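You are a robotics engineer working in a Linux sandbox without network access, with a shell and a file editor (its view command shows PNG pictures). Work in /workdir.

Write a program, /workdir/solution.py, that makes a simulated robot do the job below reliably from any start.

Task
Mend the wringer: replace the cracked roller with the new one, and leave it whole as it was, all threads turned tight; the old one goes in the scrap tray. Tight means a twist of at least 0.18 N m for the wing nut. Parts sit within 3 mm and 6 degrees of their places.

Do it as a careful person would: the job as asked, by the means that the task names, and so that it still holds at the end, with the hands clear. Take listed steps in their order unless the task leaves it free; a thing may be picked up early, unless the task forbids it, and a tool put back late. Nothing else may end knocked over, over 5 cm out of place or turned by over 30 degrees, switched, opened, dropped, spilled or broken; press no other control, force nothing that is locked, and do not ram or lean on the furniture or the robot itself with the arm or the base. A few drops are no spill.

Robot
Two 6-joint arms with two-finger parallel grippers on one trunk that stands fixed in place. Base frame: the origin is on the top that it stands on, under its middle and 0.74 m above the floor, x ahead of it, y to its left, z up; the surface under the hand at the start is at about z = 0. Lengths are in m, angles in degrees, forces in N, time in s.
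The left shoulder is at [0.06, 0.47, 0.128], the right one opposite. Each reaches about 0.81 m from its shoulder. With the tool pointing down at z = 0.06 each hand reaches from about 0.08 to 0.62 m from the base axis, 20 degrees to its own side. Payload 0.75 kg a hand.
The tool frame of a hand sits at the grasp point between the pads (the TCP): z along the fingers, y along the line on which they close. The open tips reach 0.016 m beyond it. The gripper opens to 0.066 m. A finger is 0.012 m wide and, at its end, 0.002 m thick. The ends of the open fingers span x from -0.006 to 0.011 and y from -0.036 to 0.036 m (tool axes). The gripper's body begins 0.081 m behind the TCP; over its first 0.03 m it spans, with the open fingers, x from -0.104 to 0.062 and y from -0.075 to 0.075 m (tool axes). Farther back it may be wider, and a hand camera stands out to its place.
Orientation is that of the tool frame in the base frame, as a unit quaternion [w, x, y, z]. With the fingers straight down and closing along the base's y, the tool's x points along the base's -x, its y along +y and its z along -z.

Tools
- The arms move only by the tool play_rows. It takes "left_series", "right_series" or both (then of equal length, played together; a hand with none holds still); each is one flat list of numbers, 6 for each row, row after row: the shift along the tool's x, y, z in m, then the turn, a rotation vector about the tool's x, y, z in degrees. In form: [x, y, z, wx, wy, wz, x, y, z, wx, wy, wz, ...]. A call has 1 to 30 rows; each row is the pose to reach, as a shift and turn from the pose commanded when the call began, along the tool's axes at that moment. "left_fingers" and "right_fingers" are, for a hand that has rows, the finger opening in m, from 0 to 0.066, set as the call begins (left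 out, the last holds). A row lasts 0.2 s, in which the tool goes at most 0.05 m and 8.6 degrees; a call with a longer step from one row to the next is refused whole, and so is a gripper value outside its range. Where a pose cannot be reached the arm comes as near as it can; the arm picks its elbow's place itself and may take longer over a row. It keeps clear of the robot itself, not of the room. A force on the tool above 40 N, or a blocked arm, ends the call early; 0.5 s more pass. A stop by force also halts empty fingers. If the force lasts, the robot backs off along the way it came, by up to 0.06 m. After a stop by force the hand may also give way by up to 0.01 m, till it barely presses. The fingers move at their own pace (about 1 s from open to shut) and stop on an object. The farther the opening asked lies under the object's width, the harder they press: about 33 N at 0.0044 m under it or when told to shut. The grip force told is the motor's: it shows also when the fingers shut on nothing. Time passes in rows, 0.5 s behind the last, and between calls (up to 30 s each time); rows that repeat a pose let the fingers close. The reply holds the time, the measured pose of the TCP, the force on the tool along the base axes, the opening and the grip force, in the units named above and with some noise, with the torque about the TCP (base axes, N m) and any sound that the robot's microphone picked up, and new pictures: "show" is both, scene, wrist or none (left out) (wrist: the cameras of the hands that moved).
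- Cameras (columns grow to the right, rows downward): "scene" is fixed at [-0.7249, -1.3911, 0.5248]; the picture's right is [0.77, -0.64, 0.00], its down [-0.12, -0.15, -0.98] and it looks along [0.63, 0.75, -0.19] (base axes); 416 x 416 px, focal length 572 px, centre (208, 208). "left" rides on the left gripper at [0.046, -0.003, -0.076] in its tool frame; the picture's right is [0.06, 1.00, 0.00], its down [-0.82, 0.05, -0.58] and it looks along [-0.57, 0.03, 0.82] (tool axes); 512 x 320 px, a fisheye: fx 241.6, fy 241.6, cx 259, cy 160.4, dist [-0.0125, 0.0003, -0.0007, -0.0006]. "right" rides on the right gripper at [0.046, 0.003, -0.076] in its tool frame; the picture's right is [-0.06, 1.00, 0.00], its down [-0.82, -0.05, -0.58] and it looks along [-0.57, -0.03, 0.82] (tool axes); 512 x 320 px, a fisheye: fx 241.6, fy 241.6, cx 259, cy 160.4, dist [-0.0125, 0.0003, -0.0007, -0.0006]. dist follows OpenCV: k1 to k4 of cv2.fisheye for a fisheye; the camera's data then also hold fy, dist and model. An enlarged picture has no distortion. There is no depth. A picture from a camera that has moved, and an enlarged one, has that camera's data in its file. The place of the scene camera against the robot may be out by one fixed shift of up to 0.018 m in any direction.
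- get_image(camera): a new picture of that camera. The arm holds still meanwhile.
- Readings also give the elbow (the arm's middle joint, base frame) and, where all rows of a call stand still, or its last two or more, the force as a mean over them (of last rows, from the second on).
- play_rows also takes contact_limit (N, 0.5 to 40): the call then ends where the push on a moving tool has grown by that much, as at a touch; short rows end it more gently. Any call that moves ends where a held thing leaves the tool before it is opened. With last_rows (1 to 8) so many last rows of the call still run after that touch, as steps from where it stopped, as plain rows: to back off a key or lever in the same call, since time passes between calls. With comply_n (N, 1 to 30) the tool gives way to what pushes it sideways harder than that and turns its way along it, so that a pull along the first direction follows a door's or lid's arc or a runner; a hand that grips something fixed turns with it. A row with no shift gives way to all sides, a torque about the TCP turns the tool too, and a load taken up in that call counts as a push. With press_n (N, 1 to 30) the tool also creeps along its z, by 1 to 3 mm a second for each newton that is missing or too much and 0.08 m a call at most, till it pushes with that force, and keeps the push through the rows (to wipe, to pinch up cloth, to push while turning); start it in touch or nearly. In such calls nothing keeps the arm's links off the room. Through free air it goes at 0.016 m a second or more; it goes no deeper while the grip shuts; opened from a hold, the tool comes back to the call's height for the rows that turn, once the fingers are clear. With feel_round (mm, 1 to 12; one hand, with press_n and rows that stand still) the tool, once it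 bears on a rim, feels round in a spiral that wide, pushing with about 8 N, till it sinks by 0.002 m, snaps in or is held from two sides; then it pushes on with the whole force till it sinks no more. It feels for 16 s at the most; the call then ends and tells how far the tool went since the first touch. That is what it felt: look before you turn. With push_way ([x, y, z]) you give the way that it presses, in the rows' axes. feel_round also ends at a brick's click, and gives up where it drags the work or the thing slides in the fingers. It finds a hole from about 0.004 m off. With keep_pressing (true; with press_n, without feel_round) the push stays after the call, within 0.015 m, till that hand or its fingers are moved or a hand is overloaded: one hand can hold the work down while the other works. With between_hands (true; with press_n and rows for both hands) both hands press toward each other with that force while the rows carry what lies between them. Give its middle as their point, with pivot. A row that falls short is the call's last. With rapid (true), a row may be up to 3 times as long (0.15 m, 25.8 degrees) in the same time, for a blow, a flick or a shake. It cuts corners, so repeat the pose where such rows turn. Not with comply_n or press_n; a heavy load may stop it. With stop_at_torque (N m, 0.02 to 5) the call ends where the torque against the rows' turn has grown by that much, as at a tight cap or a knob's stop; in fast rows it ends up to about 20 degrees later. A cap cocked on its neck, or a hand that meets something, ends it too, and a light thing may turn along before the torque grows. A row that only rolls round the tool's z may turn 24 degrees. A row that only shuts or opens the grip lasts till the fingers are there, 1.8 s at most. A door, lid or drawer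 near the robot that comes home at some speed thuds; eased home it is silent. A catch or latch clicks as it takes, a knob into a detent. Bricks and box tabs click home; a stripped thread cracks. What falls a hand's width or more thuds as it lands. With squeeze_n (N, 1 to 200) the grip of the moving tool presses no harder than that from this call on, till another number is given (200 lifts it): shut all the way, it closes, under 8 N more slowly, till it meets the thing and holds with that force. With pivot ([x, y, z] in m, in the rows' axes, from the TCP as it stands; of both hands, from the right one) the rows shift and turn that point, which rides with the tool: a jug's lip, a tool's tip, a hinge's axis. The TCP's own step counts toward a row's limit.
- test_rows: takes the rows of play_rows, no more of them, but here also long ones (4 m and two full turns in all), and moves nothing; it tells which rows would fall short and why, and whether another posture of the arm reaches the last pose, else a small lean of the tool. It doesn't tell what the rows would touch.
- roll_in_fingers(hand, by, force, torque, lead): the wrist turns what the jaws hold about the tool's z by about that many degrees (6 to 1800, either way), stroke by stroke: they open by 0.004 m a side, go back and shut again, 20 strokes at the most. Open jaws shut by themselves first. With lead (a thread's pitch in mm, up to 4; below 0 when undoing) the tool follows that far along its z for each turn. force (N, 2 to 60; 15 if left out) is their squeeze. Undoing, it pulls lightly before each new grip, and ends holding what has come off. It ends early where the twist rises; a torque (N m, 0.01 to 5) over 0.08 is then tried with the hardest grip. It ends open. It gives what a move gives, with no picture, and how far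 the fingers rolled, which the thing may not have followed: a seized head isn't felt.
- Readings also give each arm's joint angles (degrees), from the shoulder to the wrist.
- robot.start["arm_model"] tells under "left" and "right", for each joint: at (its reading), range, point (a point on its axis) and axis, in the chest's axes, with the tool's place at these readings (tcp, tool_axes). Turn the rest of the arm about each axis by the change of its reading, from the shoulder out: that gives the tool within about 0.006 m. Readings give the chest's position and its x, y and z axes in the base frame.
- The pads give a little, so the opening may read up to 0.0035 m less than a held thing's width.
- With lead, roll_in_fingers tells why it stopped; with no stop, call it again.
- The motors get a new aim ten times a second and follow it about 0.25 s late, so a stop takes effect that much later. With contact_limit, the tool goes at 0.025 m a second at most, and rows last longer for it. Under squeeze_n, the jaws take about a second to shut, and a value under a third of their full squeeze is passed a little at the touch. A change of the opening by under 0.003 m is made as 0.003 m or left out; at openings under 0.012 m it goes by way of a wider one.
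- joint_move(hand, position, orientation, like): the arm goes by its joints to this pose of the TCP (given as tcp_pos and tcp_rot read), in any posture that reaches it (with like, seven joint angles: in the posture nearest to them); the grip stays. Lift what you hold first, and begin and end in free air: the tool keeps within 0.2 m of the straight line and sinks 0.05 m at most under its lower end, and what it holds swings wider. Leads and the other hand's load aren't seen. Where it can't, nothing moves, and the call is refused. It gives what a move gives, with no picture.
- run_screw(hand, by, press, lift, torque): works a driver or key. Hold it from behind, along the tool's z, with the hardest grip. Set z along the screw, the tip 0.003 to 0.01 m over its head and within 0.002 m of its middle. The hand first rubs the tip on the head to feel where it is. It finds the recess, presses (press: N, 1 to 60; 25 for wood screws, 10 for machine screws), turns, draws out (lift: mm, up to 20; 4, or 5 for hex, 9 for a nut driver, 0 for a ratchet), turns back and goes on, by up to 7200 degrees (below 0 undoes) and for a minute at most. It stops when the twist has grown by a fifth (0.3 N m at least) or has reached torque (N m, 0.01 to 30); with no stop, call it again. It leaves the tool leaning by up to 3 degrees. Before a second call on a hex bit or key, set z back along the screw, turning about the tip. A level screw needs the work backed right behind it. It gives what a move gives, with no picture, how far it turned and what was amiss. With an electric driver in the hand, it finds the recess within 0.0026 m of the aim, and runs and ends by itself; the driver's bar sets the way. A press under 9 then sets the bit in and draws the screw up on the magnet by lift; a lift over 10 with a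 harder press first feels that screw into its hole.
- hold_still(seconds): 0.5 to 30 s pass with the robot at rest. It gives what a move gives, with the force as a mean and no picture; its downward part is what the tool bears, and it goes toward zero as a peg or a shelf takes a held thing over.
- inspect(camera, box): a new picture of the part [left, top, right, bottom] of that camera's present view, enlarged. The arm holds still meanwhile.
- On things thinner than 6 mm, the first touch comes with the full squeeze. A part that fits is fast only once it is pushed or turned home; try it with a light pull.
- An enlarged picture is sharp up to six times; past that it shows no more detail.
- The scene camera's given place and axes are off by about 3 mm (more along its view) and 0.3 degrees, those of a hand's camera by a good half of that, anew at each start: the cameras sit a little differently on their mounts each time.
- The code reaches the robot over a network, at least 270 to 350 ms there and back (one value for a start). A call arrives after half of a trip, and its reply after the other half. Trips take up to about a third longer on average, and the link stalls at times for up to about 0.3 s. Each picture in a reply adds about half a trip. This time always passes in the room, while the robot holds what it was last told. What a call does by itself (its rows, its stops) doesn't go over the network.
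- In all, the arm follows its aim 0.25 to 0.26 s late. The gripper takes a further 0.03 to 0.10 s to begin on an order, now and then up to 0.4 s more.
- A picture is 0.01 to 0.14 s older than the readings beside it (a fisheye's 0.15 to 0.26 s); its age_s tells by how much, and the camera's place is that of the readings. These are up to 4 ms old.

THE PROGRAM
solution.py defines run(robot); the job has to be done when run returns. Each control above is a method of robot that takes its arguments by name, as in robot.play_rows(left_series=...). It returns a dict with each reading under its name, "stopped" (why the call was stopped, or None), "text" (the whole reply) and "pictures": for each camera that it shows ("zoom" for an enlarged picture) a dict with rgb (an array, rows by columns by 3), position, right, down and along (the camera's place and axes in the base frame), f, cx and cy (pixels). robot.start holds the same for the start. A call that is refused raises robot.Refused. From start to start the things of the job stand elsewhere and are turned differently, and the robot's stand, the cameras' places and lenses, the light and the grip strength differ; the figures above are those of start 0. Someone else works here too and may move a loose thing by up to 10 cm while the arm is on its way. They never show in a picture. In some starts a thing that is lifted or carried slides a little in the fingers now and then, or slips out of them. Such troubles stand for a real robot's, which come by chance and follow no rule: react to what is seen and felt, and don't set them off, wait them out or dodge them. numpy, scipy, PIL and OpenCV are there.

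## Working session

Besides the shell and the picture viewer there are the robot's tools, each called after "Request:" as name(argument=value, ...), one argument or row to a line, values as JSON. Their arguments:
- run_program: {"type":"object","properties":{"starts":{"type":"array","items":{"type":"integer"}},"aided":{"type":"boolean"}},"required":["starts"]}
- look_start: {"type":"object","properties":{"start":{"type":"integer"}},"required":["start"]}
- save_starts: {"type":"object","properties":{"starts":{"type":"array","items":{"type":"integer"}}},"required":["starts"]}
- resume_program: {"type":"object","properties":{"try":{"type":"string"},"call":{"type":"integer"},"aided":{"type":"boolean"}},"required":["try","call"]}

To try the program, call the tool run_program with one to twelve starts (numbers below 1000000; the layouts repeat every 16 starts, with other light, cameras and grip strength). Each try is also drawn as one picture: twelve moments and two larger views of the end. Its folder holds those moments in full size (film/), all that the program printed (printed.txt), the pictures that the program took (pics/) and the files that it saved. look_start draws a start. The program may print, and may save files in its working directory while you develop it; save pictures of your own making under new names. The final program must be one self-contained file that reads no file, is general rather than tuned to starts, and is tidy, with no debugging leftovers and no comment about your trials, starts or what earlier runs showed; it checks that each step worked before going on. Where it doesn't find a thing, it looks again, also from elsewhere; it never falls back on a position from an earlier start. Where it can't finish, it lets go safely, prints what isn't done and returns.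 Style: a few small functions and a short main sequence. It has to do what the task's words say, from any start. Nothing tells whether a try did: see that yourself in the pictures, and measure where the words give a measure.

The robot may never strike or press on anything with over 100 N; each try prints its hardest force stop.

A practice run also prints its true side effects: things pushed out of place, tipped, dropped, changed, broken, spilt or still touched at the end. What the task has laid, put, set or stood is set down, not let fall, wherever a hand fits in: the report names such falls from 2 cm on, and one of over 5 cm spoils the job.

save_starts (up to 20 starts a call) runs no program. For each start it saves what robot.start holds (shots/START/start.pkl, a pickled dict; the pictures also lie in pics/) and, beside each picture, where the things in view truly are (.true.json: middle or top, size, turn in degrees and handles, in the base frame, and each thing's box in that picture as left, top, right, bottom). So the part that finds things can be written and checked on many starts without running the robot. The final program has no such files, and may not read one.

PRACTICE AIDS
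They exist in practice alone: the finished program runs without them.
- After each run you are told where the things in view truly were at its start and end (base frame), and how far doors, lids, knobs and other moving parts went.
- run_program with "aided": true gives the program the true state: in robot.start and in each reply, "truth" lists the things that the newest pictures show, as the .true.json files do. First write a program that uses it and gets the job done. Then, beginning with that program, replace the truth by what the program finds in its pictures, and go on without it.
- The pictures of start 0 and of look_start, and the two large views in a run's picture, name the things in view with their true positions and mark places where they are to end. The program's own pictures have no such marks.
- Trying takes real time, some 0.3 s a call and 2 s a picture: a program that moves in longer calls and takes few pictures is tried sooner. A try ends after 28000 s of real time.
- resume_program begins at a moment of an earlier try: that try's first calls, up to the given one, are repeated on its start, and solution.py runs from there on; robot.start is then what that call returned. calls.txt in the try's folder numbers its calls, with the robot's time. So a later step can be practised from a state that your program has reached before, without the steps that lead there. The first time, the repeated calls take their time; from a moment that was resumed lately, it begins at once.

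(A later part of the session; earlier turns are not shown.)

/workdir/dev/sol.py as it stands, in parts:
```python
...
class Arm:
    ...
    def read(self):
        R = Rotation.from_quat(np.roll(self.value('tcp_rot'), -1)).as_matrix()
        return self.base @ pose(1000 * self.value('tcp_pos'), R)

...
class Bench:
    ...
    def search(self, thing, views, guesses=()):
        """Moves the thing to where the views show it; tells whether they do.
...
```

Request:
run_program(
  starts=[98,100,101,103,107,109,110,111],
  aided=true,
)

```text
start 98: the program ran to its end; ended at 2387 s after 1189 calls; force stops 0; side effects: none; picture: runs/029_start98/film.png
truly, at the start (base frame, m): new roller middle [0.285, 0.117, 0.028], turned -135.0 degrees; pressure bar middle [0.31, -0.11, 0.165], turned -90.0 degrees; sprung bearing middle [0.31, 0.021, 0.13], turned -90.0 degrees; wing nut middle [0.31, 0.05, 0.184], turned -90.0 degrees; wing nut middle [0.31, -0.27, 0.184], turned -90.0 degrees; cracked roller middle [0.31, -0.11, 0.102], turned -90.0 degrees; scrap top [0.36, -0.44, 0.004], turned -90.0 degrees; wringer handwheel middle [0.31, -0.14, 0.057], turned to 0.0 degrees (shut 0.0, open 360.0); wringer leaflet middle [0.535, -0.097, 0.133], turned -84.0 degrees; scrap tray middle [0.36, -0.44, 0.015], turned -90.0 degrees; roller cradle middle [0.317, 0.201, 0.021], turned 6.0 degrees
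truly, at the end (base frame, m): new roller middle [0.311, -0.109, 0.102], turned -90.0 degrees; pressure bar middle [0.311, -0.111, 0.165], turned -90.0 degrees; sprung bearing middle [0.31, 0.022, 0.13], turned -90.0 degrees; wing nut middle [0.31, 0.05, 0.184], turned 41.0 degrees; wing nut middle [0.31, -0.27, 0.184], turned -53.0 degrees; cracked roller middle [0.362, -0.439, 0.027], turned -180.0 degrees; scrap top [0.361, -0.44, 0.004], turned -90.0 degrees; scrap tray middle [0.361, -0.44, 0.015], turned -90.0 degrees; roller cradle middle [0.317, 0.201, 0.021], turned 6.0 degrees; wringer handwheel middle [0.31, -0.14, 0.057], turned to 0.0 degrees (shut 0.0, open 360.0); wringer leaflet middle [0.535, -0.097, 0.133], turned -84.0 degrees
truly, parts that move: wringer handwheel turns from 0 (shut) to 360 (open) degrees: 0 at the start, 0 to 0 on the way, 0 at the end
reached step 14 calls 1189 real 2552 s cpu 166
the right wing nut did not go home @ 926 | the right wing nut did not go home @ 940 | the right wing nut did not go home @ 982 | the right wing nut did not go home @ 1000 | the right wing nut did not go home @ 1014 | the right wing nut did not go home @ 1054 | the right wing nut did not go home @ 1067

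start 100: the program ran to its end; ended at 2517 s after 1237 calls; force stops 0; side effects: none; picture: runs/029_start100/film.png
truly, at the start (base frame, m): new roller middle [0.14, 0.133, 0.023], turned 45.0 degrees; pressure bar middle [0.26, -0.01, 0.165], turned -90.0 degrees; sprung bearing middle [0.26, -0.142, 0.13], turned -90.0 degrees; wing nut middle [0.26, 0.15, 0.184], turned -90.0 degrees; wing nut middle [0.26, -0.17, 0.184], turned -90.0 degrees; cracked roller middle [0.26, -0.01, 0.102], turned -90.0 degrees; scrap top [0.31, -0.34, 0.004], turned -90.0 degrees; wringer handwheel middle [0.26, -0.04, 0.057], turned to 0.0 degrees (shut 0.0, open 360.0); wringer leaflet middle [0.508, 0.092, 0.133], turned -79.0 degrees; scrap tray middle [0.31, -0.34, 0.015], turned -90.0 degrees; roller cradle middle [0.195, 0.255, 0.021], turned 15.0 degrees
truly, at the end (base frame, m): new roller middle [0.26, -0.011, 0.102], turned -90.0 degrees; pressure bar middle [0.26, -0.009, 0.165], turned -90.0 degrees; sprung bearing middle [0.26, 0.121, 0.13], turned -91.0 degrees; sprung bearing middle [0.26, -0.141, 0.13], turned -89.0 degrees; wing nut middle [0.26, 0.15, 0.184], turned -140.0 degrees; wing nut middle [0.101, -0.229, 0.011], turned 90.0 degrees; cracked roller middle [0.312, -0.339, 0.027], turned -180.0 degrees; scrap top [0.31, -0.34, 0.004], turned -90.0 degrees; wringer handwheel middle [0.26, -0.04, 0.057], turned to 0.0 degrees (shut 0.0, open 360.0); scrap tray middle [0.31, -0.34, 0.015], turned -90.0 degrees; roller cradle middle [0.195, 0.256, 0.021], turned 16.0 degrees; wringer leaflet middle [0.508, 0.092, 0.133], turned -79.0 degrees
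truly, parts that move: wringer handwheel turns from 0 (shut) to 360 (open) degrees: 0 at the start, 0 to 0 on the way, 0 at the end
reached step 12 calls 1237 real 2768 s cpu 169
the right wing nut did not go home @ 1120 | the right wing nut did not go home @ 1138 | the right wing nut did not go home @ 1154 | the right wing nut did not go home @ 1194 | the right wing nut did not go home @ 1208 | the right wing nut did not go home @ 1223 | Traceback (most recent call last): | sol.Trouble: the right wing nut could not be moved

start 101: the program ran to its end; ended at 1654 s after 817 calls; force stops 0; side effects: none; picture: runs/029_start101/film.png
truly, at the start (base frame, m): new roller middle [0.396, 0.15, 0.028], turned -86.0 degrees; pressure bar middle [0.31, -0.06, 0.165], turned -90.0 degrees; sprung bearing middle [0.31, 0.071, 0.13], turned -90.0 degrees; sprung bearing middle [0.31, -0.192, 0.13], turned -90.0 degrees; wing nut middle [0.31, 0.1, 0.184], turned -90.0 degrees; wing nut middle [0.31, -0.22, 0.184], turned -90.0 degrees; cracked roller middle [0.31, -0.06, 0.102], turned -90.0 degrees; scrap top [0.36, -0.39, 0.004], turned -90.0 degrees; wringer handwheel middle [0.31, -0.09, 0.057], turned to 0.0 degrees (shut 0.0, open 360.0); wringer leaflet middle [0.53, -0.088, 0.133], turned -85.0 degrees; roller cradle middle [0.35, 0.24, 0.021], turned 0.0 degrees; scrap tray middle [0.36, -0.39, 0.015], turned -90.0 degrees
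truly, at the end (base frame, m): new roller middle [0.31, -0.06, 0.102], turned -90.0 degrees; pressure bar middle [0.31, -0.059, 0.165], turned -90.0 degrees; sprung bearing middle [0.31, 0.071, 0.13], turned -90.0 degrees; sprung bearing middle [0.31, -0.191, 0.13], turned -90.0 degrees; wing nut middle [0.31, 0.1, 0.184], turned -141.0 degrees; wing nut middle [0.31, -0.22, 0.184], turned 112.0 degrees; cracked roller middle [0.361, -0.389, 0.027], turned -180.0 degrees; scrap top [0.361, -0.39, 0.004], turned -90.0 degrees; scrap tray middle [0.361, -0.39, 0.015], turned -90.0 degrees; roller cradle middle [0.35, 0.24, 0.021], turned 0.0 degrees; wringer handwheel middle [0.31, -0.09, 0.057], turned to 0.0 degrees (shut 0.0, open 360.0)
truly, parts that move: wringer handwheel turns from 0 (shut) to 360 (open) degrees: 0 at the start, 0 to 0 on the way, 0 at the end
reached step 14 calls 817 real 1734 s cpu 97
the right bearing has slipped out of the fingers @ 314 | the left wing nut did not go home @ 551 | the left wing nut did not go home @ 566

start 103: the program ran to its end; ended at 1758 s after 865 calls; force stops 0; side effects: none; picture: runs/029_start103/film.png
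truly, at the start (base frame, m): new roller middle [0.154, 0.143, 0.023], turned 25.0 degrees; pressure bar middle [0.31, -0.06, 0.165], turned -90.0 degrees; wing nut middle [0.31, 0.1, 0.184], turned -90.0 degrees; wing nut middle [0.31, -0.22, 0.184], turned -90.0 degrees; cracked roller middle [0.31, -0.06, 0.102], turned -90.0 degrees; scrap top [0.36, -0.39, 0.004], turned -90.0 degrees; wringer handwheel middle [0.31, -0.09, 0.057], turned to 0.0 degrees (shut 0.0, open 360.0); scrap tray middle [0.36, -0.39, 0.015], turned -90.0 degrees; roller cradle middle [0.295, 0.236, 0.021], turned -14.0 degrees; wringer leaflet middle [0.59, -0.028, 0.133], turned -95.0 degrees
truly, at the end (base frame, m): new roller middle [0.311, -0.06, 0.102], turned -90.0 degrees; pressure bar middle [0.31, -0.06, 0.165], turned -90.0 degrees; sprung bearing middle [0.31, 0.072, 0.13], turned -90.0 degrees; sprung bearing middle [0.31, -0.192, 0.13], turned -90.0 degrees; wing nut middle [0.31, 0.1, 0.184], turned 39.0 degrees; wing nut middle [0.31, -0.22, 0.184], turned -48.0 degrees; cracked roller middle [0.361, -0.389, 0.027], turned -180.0 degrees; scrap top [0.361, -0.389, 0.004], turned -90.0 degrees; scrap tray middle [0.361, -0.389, 0.015], turned -90.0 degrees; roller cradle middle [0.295, 0.236, 0.021], turned -14.0 degrees; wringer handwheel middle [0.31, -0.09, 0.057], turned to 0.0 degrees (shut 0.0, open 360.0)
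truly, parts that move: wringer handwheel turns from 0 (shut) to 360 (open) degrees: 0 at the start, 0 to 0 on the way, 0 at the end
reached step 14 calls 865 real 1860 s cpu 87
the left bearing did not go home @ 480 | the left bearing did not go home @ 497 | the left wing nut did not go home @ 614

start 107: the program ran to its end; ended at 2382 s after 1172 calls; force stops 0; side effects: none; picture: runs/029_start107/film.png
truly, at the start (base frame, m): new roller middle [0.226, 0.201, 0.031], turned -33.0 degrees; pressure bar middle [0.31, -0.11, 0.165], turned -90.0 degrees; sprung bearing middle [0.31, 0.021, 0.13], turned -90.0 degrees; wing nut middle [0.31, 0.05, 0.184], turned -90.0 degrees; wing nut middle [0.31, -0.27, 0.184], turned -90.0 degrees; cracked roller middle [0.31, -0.11, 0.102], turned -90.0 degrees; scrap top [0.36, -0.44, 0.004], turned -90.0 degrees; wringer handwheel middle [0.31, -0.14, 0.057], turned to 0.0 degrees (shut 0.0, open 360.0); wringer leaflet middle [0.492, -0.12, 0.133], turned -91.0 degrees; roller cradle middle [0.28, 0.219, 0.021], turned 11.0 degrees; scrap tray middle [0.36, -0.44, 0.015], turned -90.0 degrees
truly, at the end (base frame, m): new roller middle [0.31, -0.109, 0.102], turned -90.0 degrees; pressure bar middle [0.31, -0.109, 0.165], turned -90.0 degrees; sprung bearing middle [0.31, 0.021, 0.13], turned -90.0 degrees; sprung bearing middle [0.31, -0.241, 0.13], turned -90.0 degrees; wing nut middle [0.31, 0.05, 0.184], turned -143.0 degrees; wing nut middle [0.111, -0.23, 0.011], turned 90.0 degrees; cracked roller middle [0.364, -0.437, 0.027], turned -180.0 degrees; scrap top [0.361, -0.44, 0.004], turned -90.0 degrees; wringer handwheel middle [0.31, -0.14, 0.057], turned to 0.0 degrees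 (shut 0.0, open 360.0); roller cradle middle [0.28, 0.22, 0.021], turned 11.0 degrees; scrap tray middle [0.361, -0.44, 0.015], turned -90.0 degrees; wringer leaflet middle [0.492, -0.12, 0.133], turned -91.0 degrees
truly, parts that move: wringer handwheel turns from 0 (shut) to 360 (open) degrees: 0 at the start, 0 to 0 on the way, 0 at the end
reached step 12 calls 1172 real 2591 s cpu 162
the right wing nut did not go home @ 1059 | the right wing nut did not go home @ 1072 | the right wing nut did not go home @ 1089 | the right wing nut did not go home @ 1129 | the right wing nut did not go home @ 1145 | the right wing nut did not go home @ 1158 | Traceback (most recent call last): | sol.Trouble: the right wing nut could not be moved

start 109: the program ran to its end; ended at 1758 s after 877 calls; force stops 0; side effects: none; picture: runs/029_start109/film.png
truly, at the start (base frame, m): new roller middle [0.268, 0.16, 0.023], turned 4.0 degrees; pressure bar middle [0.31, -0.06, 0.165], turned -90.0 degrees; sprung bearing middle [0.31, 0.071, 0.13], turned -90.0 degrees; sprung bearing middle [0.31, -0.192, 0.13], turned -90.0 degrees; wing nut middle [0.31, 0.1, 0.184], turned -90.0 degrees; wing nut middle [0.31, -0.22, 0.184], turned -90.0 degrees; cracked roller middle [0.31, -0.06, 0.102], turned -90.0 degrees; scrap top [0.36, -0.39, 0.004], turned -90.0 degrees; wringer handwheel middle [0.31, -0.09, 0.057], turned to 0.0 degrees (shut 0.0, open 360.0); wringer leaflet middle [0.528, -0.101, 0.133], turned -95.0 degrees; roller cradle middle [0.336, 0.234, 0.021], turned -7.0 degrees; scrap tray middle [0.36, -0.39, 0.015], turned -90.0 degrees
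truly, at the end (base frame, m): new roller middle [0.311, -0.059, 0.102], turned -90.0 degrees; pressure bar middle [0.31, -0.059, 0.165], turned -90.0 degrees; sprung bearing middle [0.31, 0.071, 0.13], turned -91.0 degrees; sprung bearing middle [0.31, -0.191, 0.13], turned -89.0 degrees; wing nut middle [0.31, 0.1, 0.184], turned 20.0 degrees; wing nut middle [0.31, -0.22, 0.184], turned 129.0 degrees; cracked roller middle [0.363, -0.388, 0.027], turned -179.0 degrees; scrap top [0.36, -0.39, 0.004], turned -90.0 degrees; scrap tray middle [0.36, -0.39, 0.015], turned -90.0 degrees; roller cradle middle [0.336, 0.234, 0.021], turned -7.0 degrees; wringer handwheel middle [0.31, -0.09, 0.057], turned to 0.0 degrees (shut 0.0, open 360.0); wringer leaflet middle [0.528, -0.101, 0.133], turned -95.0 degrees
truly, parts that move: wringer handwheel turns from 0 (shut) to 360 (open) degrees: 0 at the start, 0 to 0 on the way, 0 at the end
reached step 14 calls 877 real 1869 s cpu 90
the right bearing did not go home @ 500 | the right bearing did not go home @ 517 | the right wing nut did not go home @ 734 | the right wing nut did not go home @ 751

start 110: the program ran to its end; ended at 2403 s after 1154 calls; force stops 0; side effects: none; picture: runs/029_start110/film.png
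truly, at the start (base frame, m): new roller middle [0.2, 0.159, 0.027], turned -141.0 degrees; pressure bar middle [0.31, -0.01, 0.165], turned -90.0 degrees; sprung bearing middle [0.31, 0.122, 0.13], turned -90.0 degrees; sprung bearing middle [0.31, -0.142, 0.13], turned -90.0 degrees; wing nut middle [0.31, 0.15, 0.184], turned -90.0 degrees; wing nut middle [0.31, -0.17, 0.184], turned -90.0 degrees; cracked roller middle [0.31, -0.01, 0.102], turned -90.0 degrees; scrap top [0.36, -0.34, 0.004], turned -90.0 degrees; wringer handwheel middle [0.31, -0.04, 0.057], turned to 0.0 degrees (shut 0.0, open 360.0); scrap tray middle [0.36, -0.34, 0.015], turned -90.0 degrees; roller cradle middle [0.249, 0.254, 0.021], turned 5.0 degrees; wringer leaflet middle [0.565, -0.018, 0.133], turned -103.0 degrees
truly, at the end (base frame, m): new roller middle [0.309, -0.01, 0.102], turned 90.0 degrees; pressure bar middle [0.31, -0.009, 0.165], turned -90.0 degrees; sprung bearing middle [0.31, 0.121, 0.13], turned -90.0 degrees; sprung bearing middle [0.311, -0.141, 0.13], turned -90.0 degrees; wing nut middle [0.31, 0.15, 0.184], turned 50.0 degrees; wing nut middle [0.31, -0.17, 0.184], turned -42.0 degrees; cracked roller middle [0.361, -0.341, 0.027], turned 180.0 degrees; scrap top [0.36, -0.34, 0.004], turned -90.0 degrees; scrap tray middle [0.36, -0.34, 0.015], turned -90.0 degrees; roller cradle middle [0.249, 0.254, 0.021], turned 5.0 degrees; wringer handwheel middle [0.31, -0.04, 0.057], turned to 0.0 degrees (shut 0.0, open 360.0)
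truly, parts that move: wringer handwheel turns from 0 (shut) to 360 (open) degrees: 0 at the start, 0 to 0 on the way, 0 at the end
reached step 14 calls 1154 real 2571 s cpu 135
the left wing nut did not go home @ 740 | the left wing nut did not go home @ 781 | the right wing nut did not go home @ 937 | the right wing nut did not go home @ 955 | the right wing nut did not go home @ 973 | the right wing nut did not go home @ 1016 | the right wing nut did not go home @ 1030

start 111: the program ran to its end; ended at 1573 s after 793 calls; force stops 0; side effects: none; picture: runs/029_start111/film.png
truly, at the start (base frame, m): new roller middle [0.137, 0.283, 0.031], turned 33.0 degrees; pressure bar middle [0.26, 0.09, 0.165], turned -90.0 degrees; sprung bearing middle [0.26, -0.042, 0.13], turned -90.0 degrees; wing nut middle [0.26, 0.25, 0.184], turned -90.0 degrees; wing nut middle [0.26, -0.07, 0.184], turned -90.0 degrees; cracked roller middle [0.26, 0.09, 0.102], turned -90.0 degrees; scrap top [0.31, -0.24, 0.004], turned -90.0 degrees; roller cradle middle [0.199, 0.312, 0.021], turned 2.0 degrees; scrap tray middle [0.31, -0.24, 0.015], turned -90.0 degrees
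truly, at the end (base frame, m): new roller middle [0.259, 0.09, 0.102], turned -90.0 degrees; pressure bar middle [0.261, 0.09, 0.165], turned -90.0 degrees; sprung bearing middle [0.26, -0.042, 0.13], turned -91.0 degrees; wing nut middle [0.26, 0.25, 0.184], turned 51.0 degrees; wing nut middle [0.26, -0.07, 0.184], turned 136.0 degrees; cracked roller middle [0.312, -0.236, 0.027], turned -180.0 degrees; scrap top [0.311, -0.239, 0.004], turned -90.0 degrees; roller cradle middle [0.198, 0.312, 0.021], turned 2.0 degrees; scrap tray middle [0.311, -0.239, 0.015], turned -90.0 degrees; wringer handwheel middle [0.26, 0.06, 0.057], turned to 0.0 degrees (shut 0.0, open 360.0); wringer leaflet middle [0.482, 0.083, 0.133], turned -91.0 degrees
truly, parts that move: wringer handwheel turns from 0 (shut) to 360 (open) degrees: 0 at the start, 0 to 0 on the way, 0 at the end
reached step 14 calls 793 real 1643 s cpu 93
the left wing nut did not go home @ 548
```

```bash
cd /workdir; python3 - <<'E'
import glob,re,numpy as np
for d in sorted(glob.glob('/workdir/runs/029*')):
    t=open(d+'/detail.txt').read(); out=[]
    for part in t.split('## ')[1:]:
        m=re.search(r'bias (\w+) (?:wing )?(\w+) \[(.*?)\]',part)
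        if not m: continue
        st=[float(x.split()[2]) for x in re.findall(r'stuck .*?\[(.*?)\]',part)]; w=[float(x.split()[2]) for x in re.findall(r'wiggled \[(.*?)\]',part)]
        out.append(f"{m[1][0]}{m[2][0]} {np.round([float(v) for v in m[3].split()[:2]],1).tolist()} "+''.join('+' if a-b>1.5 else '-' for a,b in zip(st,w)))
    print(d[-3:],' | '.join(out))
E
awk '/^## /{s=$2} s==12' runs/029_start107/detail.txt | sed -E 's/ +/ /g; s/(\.[0-9])[0-9]+/\1/g; s/\[ /[/g; s/right wing //' | grep -E "lower|stuck|wiggled|set down|^!!" | cut -c1-80 | head -24
```

```text
100 lb [0.2, -1.8] ---- | rb [-0.2, 1.8] - | ln [-0.3, 2.0]  | rn [1.2, 1.6] ------------------
101 lb [0.0, 1.5]  | rb [-0.1, 1.8]  | ln [-1.4, -1.4] --+ | rn [0.0, -2.0] +
103 lb [0.6, -1.8] -- | rb [0.2, 1.8]  | ln [0.7, 1.9] -+ | rn [-0.6, -1.9] 
107 lb [-0.2, 1.5] + | rb [0.7, 1.8]  | ln [1.3, -1.5] --- | rn [0.8, 1.8] ------------------
109 lb [0.3, -1.8]  | rb [0.6, 1.8] -- | ln [0.6, 1.9] + | rn [-1.9, -0.5] ---
110 lb [-0.9, 1.5] -- | rb [0.1, 1.8]  | ln [1.2, -1.6] -------+ | rn [2.0, 0.5] ------
111 lb [-0.7, -1.8]  | rb [-0.8, 1.8]  | ln [-2.0, -0.1] - | rn [-0.3, 2.0] +
t98 lb [-0.1, 1.5]  | rb [-0.6, 1.8] - | ln [1.2, 1.6]  | rn [1.5, 1.3] --------------+
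 lower 5.4 [1.7 0.3 1.4] [2.8 2.6 1.2]
 lower 0.0 [1.4 0.1 4.7] [0.1 -0.2 5.9]
 lower -3.0 [1.4 0.2 7.6] [-0.7 -1. 9.8]
 stuck nut [2.5 2.2 4.7]
 wiggled [3.2 2.7 4.8] [-1.9 -0.6 4.2]
 lower 0.0 [2.1 0.5 4.6] [0.1 -0.6 2.3]
 lower -3.0 [2.0 0.5 7.6] [-0.5 -1.4 9.1]
 set down nut [3.1 2.6 4.7 0.7 -1. -0.1 ] stretch 432 tilt 0
!! at call 771
 lower 5.4 [-0.4 -1.3 -0.5 ] [-0.8 -0.5 -0.6]
 lower 0.0 [0.5 -0.3 4.2] [-1.7 -2.1 3.8]
 lower -3.0 [0.6 -0.3 7.2] [-0.4 -1.7 11.1]
 stuck nut [1.6 1.6 4.2]
 wiggled [2.5 2.3 4.5] [-0.4 -0.4 2.8]
 lower 0.0 [1.6 0.2 4.3] [-1.4 -1.6 3. ]
 lower -3.0 [1.4 0.1 7.3] [1.7 0.7 11.3]
 set down nut [2.5 2.2 4.3 0.7 -1.0 0.1] stretch 432 tilt 0
!! at call 784
 lower 5.4 [-0.1 -0.5 -0.1] [-1.2 -1.4 -2. ]
 lower 0.0 [1.5 0.3 4.5] [-0.6 0.1 6.1]
 lower -3.0 [1.6 0.3 7.6] [0.7 0.2 9.1]
 stuck nut [2.6 2.4 4.6]
 wiggled [3.2 2.8 4.6] [0.4 0.1 4.8]
 lower 0.0 [1.5 0.2 4.5] [-1.2 -0.1 1.4]
```

```bash
cd /workdir; wc -l dev/src/*.py dev/final.py; cat solution.py
```

```text
   104 dev/src/a_geometry.py
   180 dev/src/b_shapes.py
   246 dev/src/c_vision.py
   294 dev/src/d_arm.py
   184 dev/src/e_bench.py
   366 dev/src/f_moves.py
   260 dev/src/g_job.py
  1615 dev/final.py
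  3249 total
import sys; sys.path.insert(0,'/workdir/dev')
from dbg import *
import random
def run(robot):
    rng=random.Random(str(robot.start['left_tcp_pos'])); B={}
    def bias(part,fitting):
        if not (fitting and part.small): return np.eye(4)
        if part.name not in B:
            B[part.name]=rot([0,0,rng.uniform(0,360)])@(2,0,0) if 'nut' in part.name else np.array([rng.uniform(-1,1),-np.sign(part.seat[1,3])*rng.choice([1.8,1.8,-1.5]),0])
            print('  bias',part.name,B[part.name])
        return pose(B[part.name])
    DEV.bias=bias
    drive(robot)
```

```bash
cd /workdir; cat dev/src/d_arm.py
```

```text
# ---------------------------------------------------------------- arms

REACH = 597


class Chain:
    """Kinematics of one arm."""
    JOINTS = [0, 1, 3, 4, 5, 6]

    def __init__(self, start, name, base):
        model, chest = start['arm_model'][name], base @ from_axes(start['chest position'], start['chest axes'])
        self.zero, self.range, points, axes = (np.array(model[key])[self.JOINTS]
                                               for key in ('at', 'range', 'point', 'axis'))
        self.points, self.axes = apply(chest, 1000 * points), unit(axes @ chest[:3, :3].T)
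        self.range[4, 0] = 12  # a straight wrist would have to spin to follow the tool
        self.tool = chest @ from_axes(model['tcp'], model['tool_axes'])

    def forward(self, q):
        """Tool pose and Jacobian."""
        M, points, axes = np.eye(4), [], []
        for R, point, axis in zip(rot(self.axes * (q - self.zero)[:, None]), self.points, self.axes):
            points.append(apply(M, point))
            axes.append(M[:3, :3] @ axis)
            M = M @ pose(point - R @ point, R)
        T = M @ self.tool
        return T, np.c_[np.radians(np.cross(axes, T[:3, 3] - points)), axes].T

    def inverse(self, T, q):
        """Joint angles near q for the pose, whatever their ranges."""
        weights = np.array([1, 1, 1, 4, 4, 4])
        for _ in range(40):
            reached, J = self.forward(q)
            miss, J = gap(T, reached), J * weights[:, None]
            if np.abs(miss).max() < .05:
                return q
            step = np.linalg.solve(J.T @ J + .3 * np.eye(6), J.T @ (miss * weights))
            q = q + step * min(1, 20 / np.abs(step).max())
        raise Unreachable(f'{T[:3, 3].round()} is out of reach')

    def reserve(self, q):
        """How far each joint is from the end of its range."""
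        return np.minimum(q - self.range[:, 0], self.range[:, 1] - q)


class Arm:
    """One arm with its camera.

    Two Kalman filters make it exact. One holds the errors of the readings: joint offsets, camera mount,
    place of the base, and a local rest. The other holds how far each joint sags and lags behind its command.
    """

    def __init__(self, robot, name, side):
        self.robot, self.name, self.side, self.reply, self.base = robot, name, side, robot.start, np.eye(4)
        self.chain, self.command = Chain(robot.start, name, self.base), self.read
        self.part, self.hold, self.width = None, None, 0
        self.mount = inv(self.read) @ View(robot.start['pictures'][name], self.base).T
        self.errors = np.zeros(24)
        self.doubt = np.diag(np.ravel([(1, 1, 1, 3, 3, 3), (3, 3, 2, .3, .3, .3),
                                       (20, 20, 2, .3, .3, 3), (.5, .5, .5, .2, .2, .2)]) ** 2)
        self.give = np.array([(0, 0, lag, 0) for lag in (.27, .42, .48, .1, .1, .3)])
        self.give_doubt = np.array([np.diag([.4, .5, .35 * lag, .1]) ** 2 for lag in self.give[:, 2]])
        self.unloaded = self.give, self.give_doubt

    def rebase(self, base):
        self.command = base @ inv(self.base) @ self.command
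        self.base, self.chain = base, Chain(self.robot.start, self.name, base)

    def adopt_base(self):
        """Moves the base to where the calibration has found it."""
        centre = pose((0, 0, 100))
        self.rebase(nudge(centre, self.errors[12:18]) @ inv(centre) @ self.base)
        self.errors[12:18] = 0

    def value(self, key):
        return np.array(self.reply[f'{self.name}_{key}'])

    @property
    def read(self):
        R = Rotation.from_quat(np.roll(self.value('tcp_rot'), -1)).as_matrix()
        return self.base @ pose(1000 * self.value('tcp_pos'), R)

    @property
    def q(self):
        return self.value('joint angles')[Chain.JOINTS]

    @property
    def opening(self):
        return 1000 * self.value('grip_width')

    @property
    def push(self):
        return self.value('contact_force')[2]

    @property
    def tool(self):
        return self.corrected(self.read, self.q)

    def effects(self, T, q, camera=False):
        """How each error moves the tool, or the tool as its camera judges it."""
        R, base = T[:3, :3] * camera, np.eye(6)
        base[:3, 3:] = np.radians(np.cross(np.eye(3), T[:3, 3] - (0, 0, 100))).T
        return np.hstack([self.chain.forward(q)[1], block_diag(R, R), base, np.eye(6)])

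    def corrected(self, read, q):
        return nudge(read, self.effects(read, q) @ self.errors)

    def learn(self, effects, measured, noise):
        gain = self.doubt @ effects.T @ inv(effects @ self.doubt @ effects.T + noise)
        self.errors = self.errors + gain @ measured
        self.doubt = self.doubt - gain @ effects @ self.doubt

    def aim(self, T, q):
        """The reading and joint angles at which the tool truly is at T."""
        read = T
        for _ in range(2):
            read = nudge(read, gap(T, self.corrected(read, q)))
            q = self.chain.inverse(read, q)
        return nudge(read, gap(T, self.corrected(read, q))), q

    def bearing(self, T):
        """The direction from the shoulder to the wrist, which is also the middle of the hand's range of headings."""
        x, y, _ = apply(T, (0, 0, -200)) - self.chain.points[1]
        return np.degrees(np.arctan2(y, x))

    def wrist(self, T):
        """The heading of T, unwrapped."""
        return self.bearing(T) + wrap(heading(T) - self.bearing(T))

    def stretch(self, T):
        return norm(apply(T, (0, 0, -200)) - self.chain.points[1])

    def forearm(self, T):
        """Points from the wrist to the elbow, which stands over the line to the shoulder."""
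        wrist, shoulder = apply(T, (0, 0, -200)), self.chain.points[1]
        line = unit(wrist - shoulder)
        rise = unit((0, 0, 1) - line[2] * line) * np.sqrt(303 ** 2 - self.stretch(T) ** 2 / 4)
        return np.linspace(wrist, (wrist + shoulder) / 2 + rise, 20)

    def reaches(self, T):
        """Whether the pose is within reach with some reserve."""
        if not 200 < self.stretch(T) < REACH or abs(self.bearing(T)) > 120:
            return False
        q, start = self.chain.zero.copy(), self.chain.tool
        q[0] += (self.bearing(T) - self.bearing(start)) * self.chain.axes[0, 2]
        q[5] += (wrap(heading(T) - self.bearing(T)) - wrap(heading(start) - self.bearing(start))) * self.side
        try:
            return (self.chain.reserve(self.aim(T, q)[1]) > (3, 3, 3, 3, 4, 12)).all()
        except Unreachable:
            return False

    def line(self, A, B, step):
        yaw, shift = np.array([0, 0, self.wrist(B) - self.wrist(A)]), B[:3, 3] - A[:3, 3]
        tilt = rotvec(rot(-yaw) @ B[:3, :3] @ A[:3, :3].T)
        count = int(max(norm(shift) / step, norm(tilt + yaw) / 7.5)) + 1
        return [pose(A[:3, 3] + shift * t, rot(yaw * t) @ rot(tilt * t) @ A[:3, :3])
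                for t in np.arange(1, count + 1) / count]

    def play(self, commands, opening=None, **options):
        """Sends the commanded poses as rows; tells whether they ran to their end."""
        poses = [self.command]
        for T in commands:
            step, last = gap(T, poses[-1]), poses[-1]
            local = step[3:] @ last[:3, :3]
            rolls = norm(step[:3]) < 1e-6 and norm(local[:2]) < 1e-6
            count = int(max(norm(step[:3]) / 48, norm(local) / (23 if rolls else 8.4))) + 1
            poses += [nudge(last, step * k / count) for k in range(1, count + 1)]
        if opening is not None:
            options[self.name + '_fingers'] = opening / 1000
        for i in range(1, len(poses), 30):
            steps = [inv(self.command) @ T for T in poses[i:i + 30]]
            rows = [float(v) for T in steps for v in (*T[:3, 3] / 1000, *rotvec(T[:3, :3]))]
            self.reply = self.robot.play_rows(**{self.name + '_series': rows}, **options)
            self.command = self.command @ steps[-1]
            stopped = self.reply['stopped'] or 'out of reach' in self.reply['text']
            if stopped:
                print('   STOP', self.reply['stopped'] or self.reply['text'].split('out of reach')[1][:150])  # DEV
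                self.command = self.lead(self.read, self.q)
                break
        if self.part:
            self.part.T = self.tool @ self.hold
            self.feel()
        return not stopped

    def trail(self, q, way=0):
        """What each joint's sag and lag go by: its lever, and the way it moves."""
        lever = self.chain.forward(q)[1][2] / -10
        return np.c_[np.ones(6), lever, -way * np.ones(6), -way * np.abs(lever)]

    def lead(self, read, q, way=0):
        """The command that brings the joints, moving that way, to a reading; or with no way, rests them there."""
        return nudge(read, -self.chain.forward(q)[1] @ (self.give * self.trail(q, way)).sum(1))

    def feel(self):
        """Makes sure that the part is still between the fingers."""
        if self.opening < self.width - 4:
            self.reply = self.robot.hold_still(seconds=1)
            part, self.width = self.part, self.opening
            if self.opening < 2:
                self.load(None)
                if part.small:
                    part.T = upright((*part.T[:2, 3], 0), heading(part.T))
                raise Lost(f'the {part.name} has slipped out of the fingers')

    def load(self, part):
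        """Notes what the hand now holds."""
        self.part, self.hold, self.width = part, part and inv(self.tool) @ part.T, self.opening
        if part:
            self.unloaded = self.give.copy(), self.give_doubt.copy()
            self.give_doubt += np.diag([0, 2, 0, .5]) ** 2 * part.mass ** 2
        else:
            self.give, self.give_doubt = self.unloaded

    def move(self, *goals, step=40, free=True, **options):
        """Straight moves of the true tool. Free ones, which touch nothing, teach sag and lag."""
        start, first = self.tool, self.q
        q = turned = self.aim(start, first)[1]
        way, commands, least = np.zeros(6), [], np.minimum(self.chain.reserve(first), 1) - .5
        for A, B in zip((start, *goals), goals):
            for T in self.line(A, B, step):
                read, q = self.aim(T, q)
                if (self.chain.reserve(q) < least).any():
                    raise Unreachable(f'the {self.name} arm cannot follow the way to {B[:3, 3].round()}')
                moved = np.abs(q - turned) > .03
                way, turned = np.where(moved, np.sign(q - turned), way), np.where(moved, q, turned)
                commands.append(self.lead(read, q, way))
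            commands += commands[-1:] * 2
        if not self.play(commands + [self.lead(read, q)], **options):
            raise Trouble(f'the {self.name} hand was stopped on its way')
        distance = norm(gap(goals[-1], start)[:3])
        self.errors[18:] *= np.exp(-distance / 150)
        self.doubt[18:, 18:] += np.diag([.25] * 3 + [.0225] * 3) * min(1, distance / 100 + .05)
        self.give_doubt += np.diag([np.abs(q - first)[1:3].max() * .006 + .02, 0, .01, 0]) ** 2
        J = self.chain.forward(q)[1]
        misses = np.linalg.solve(J.T @ J + np.eye(6) * .01, J.T @ gap(self.read, read))
        for j in np.flatnonzero(way * free):
            h, doubt = self.trail(q, way)[j], self.give_doubt[j]
            doubt[0, 0] += max(0, misses[j] ** 2 - 9 * h @ doubt @ h - .25)
            gain = doubt @ h / (h @ doubt @ h + .005)
            self.give[j] += gain * misses[j]
            doubt -= np.outer(gain, h @ doubt)

    def settle(self, T, tolerance=.5, tries=3):
        """Comes down to T till it is there; the joints' friction then acts the same way each time."""
        for _ in range(tries):
            if np.abs(gap(self.tool, T)).max() > tolerance:
                self.move(raised(T, 5), T)

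    def relax(self):
        """Takes the push off whatever the hand bears on."""
        self.play([self.lead(self.read, self.q)])
        for _ in range(3):
            if self.push > 6:
                self.play([raised(self.command, 1.2)])

    def grip(self, opening):
        self.play([self.command], opening)

    def look(self, zoom=None):
        if zoom is None:
            picture = self.robot.get_image(camera=self.name)['pictures'][self.name]
        else:
            picture = self.robot.inspect(camera=self.name, box=zoom)['pictures']['zoom']
        view = View(picture, self.base)
        view.read = view.T @ inv(self.mount)
        return self.place(view)

    def place(self, view):
        """Puts the view's camera and the fingers where the calibration has them."""
        view.tool = self.corrected(view.read, self.q)
        view.T = view.tool @ twist(self.errors[6:12]) @ self.mount
        view.own = [Thing(finger_shape(self.opening), view.tool)]
        return view

    def calibrate_mount(self, views):
        shift = np.median([finger_shift(view, view.T @ inv(self.mount), self.opening) for view in views], 0)
        print('   mount', self.name, np.array([finger_shift(view, view.T @ inv(self.mount), self.opening) for view in views]).round(1).tolist())  # DEV
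        self.learn(np.eye(24)[6:9], shift - self.errors[6:9], np.diag([.1, .1, .3]))

    def calibrate(self, view, known, others):
        """Corrects the arm by where the view shows the known things; tells whether it found them."""
        effects = self.effects(view.read, self.q, camera=True)
        spread = 2 * np.sqrt(np.diag(effects @ self.doubt @ effects.T)) + [1, 1, 1, .3, .3, .3]
        fits = []
        for reach in (6, 12, 16, 24) if spread[:3].max() > 10 else (6, 12):
            if not fits or fits[0].share < .7 or spread[:3].max() > 5:
                fits.append(Fit(view, known, others, pose(view.tool[:3, 3]), spread, reach))
        fit = max(fits, key=lambda fit: fit.share)
        print('   cal', self.name, len(fits), gap(inv(fit.motion) @ view.tool, view.tool), '%.2f %d' % (fit.share, fit.count))  # DEV
        if fit.share < .55 or fit.count < 60:
            return False
        noise = inv(fit.information) + np.diag([.04] * 3 + [.005] * 3)
        self.learn(effects, gap(inv(fit.motion) @ view.tool, view.tool), noise)
        self.place(view)
        return True
```

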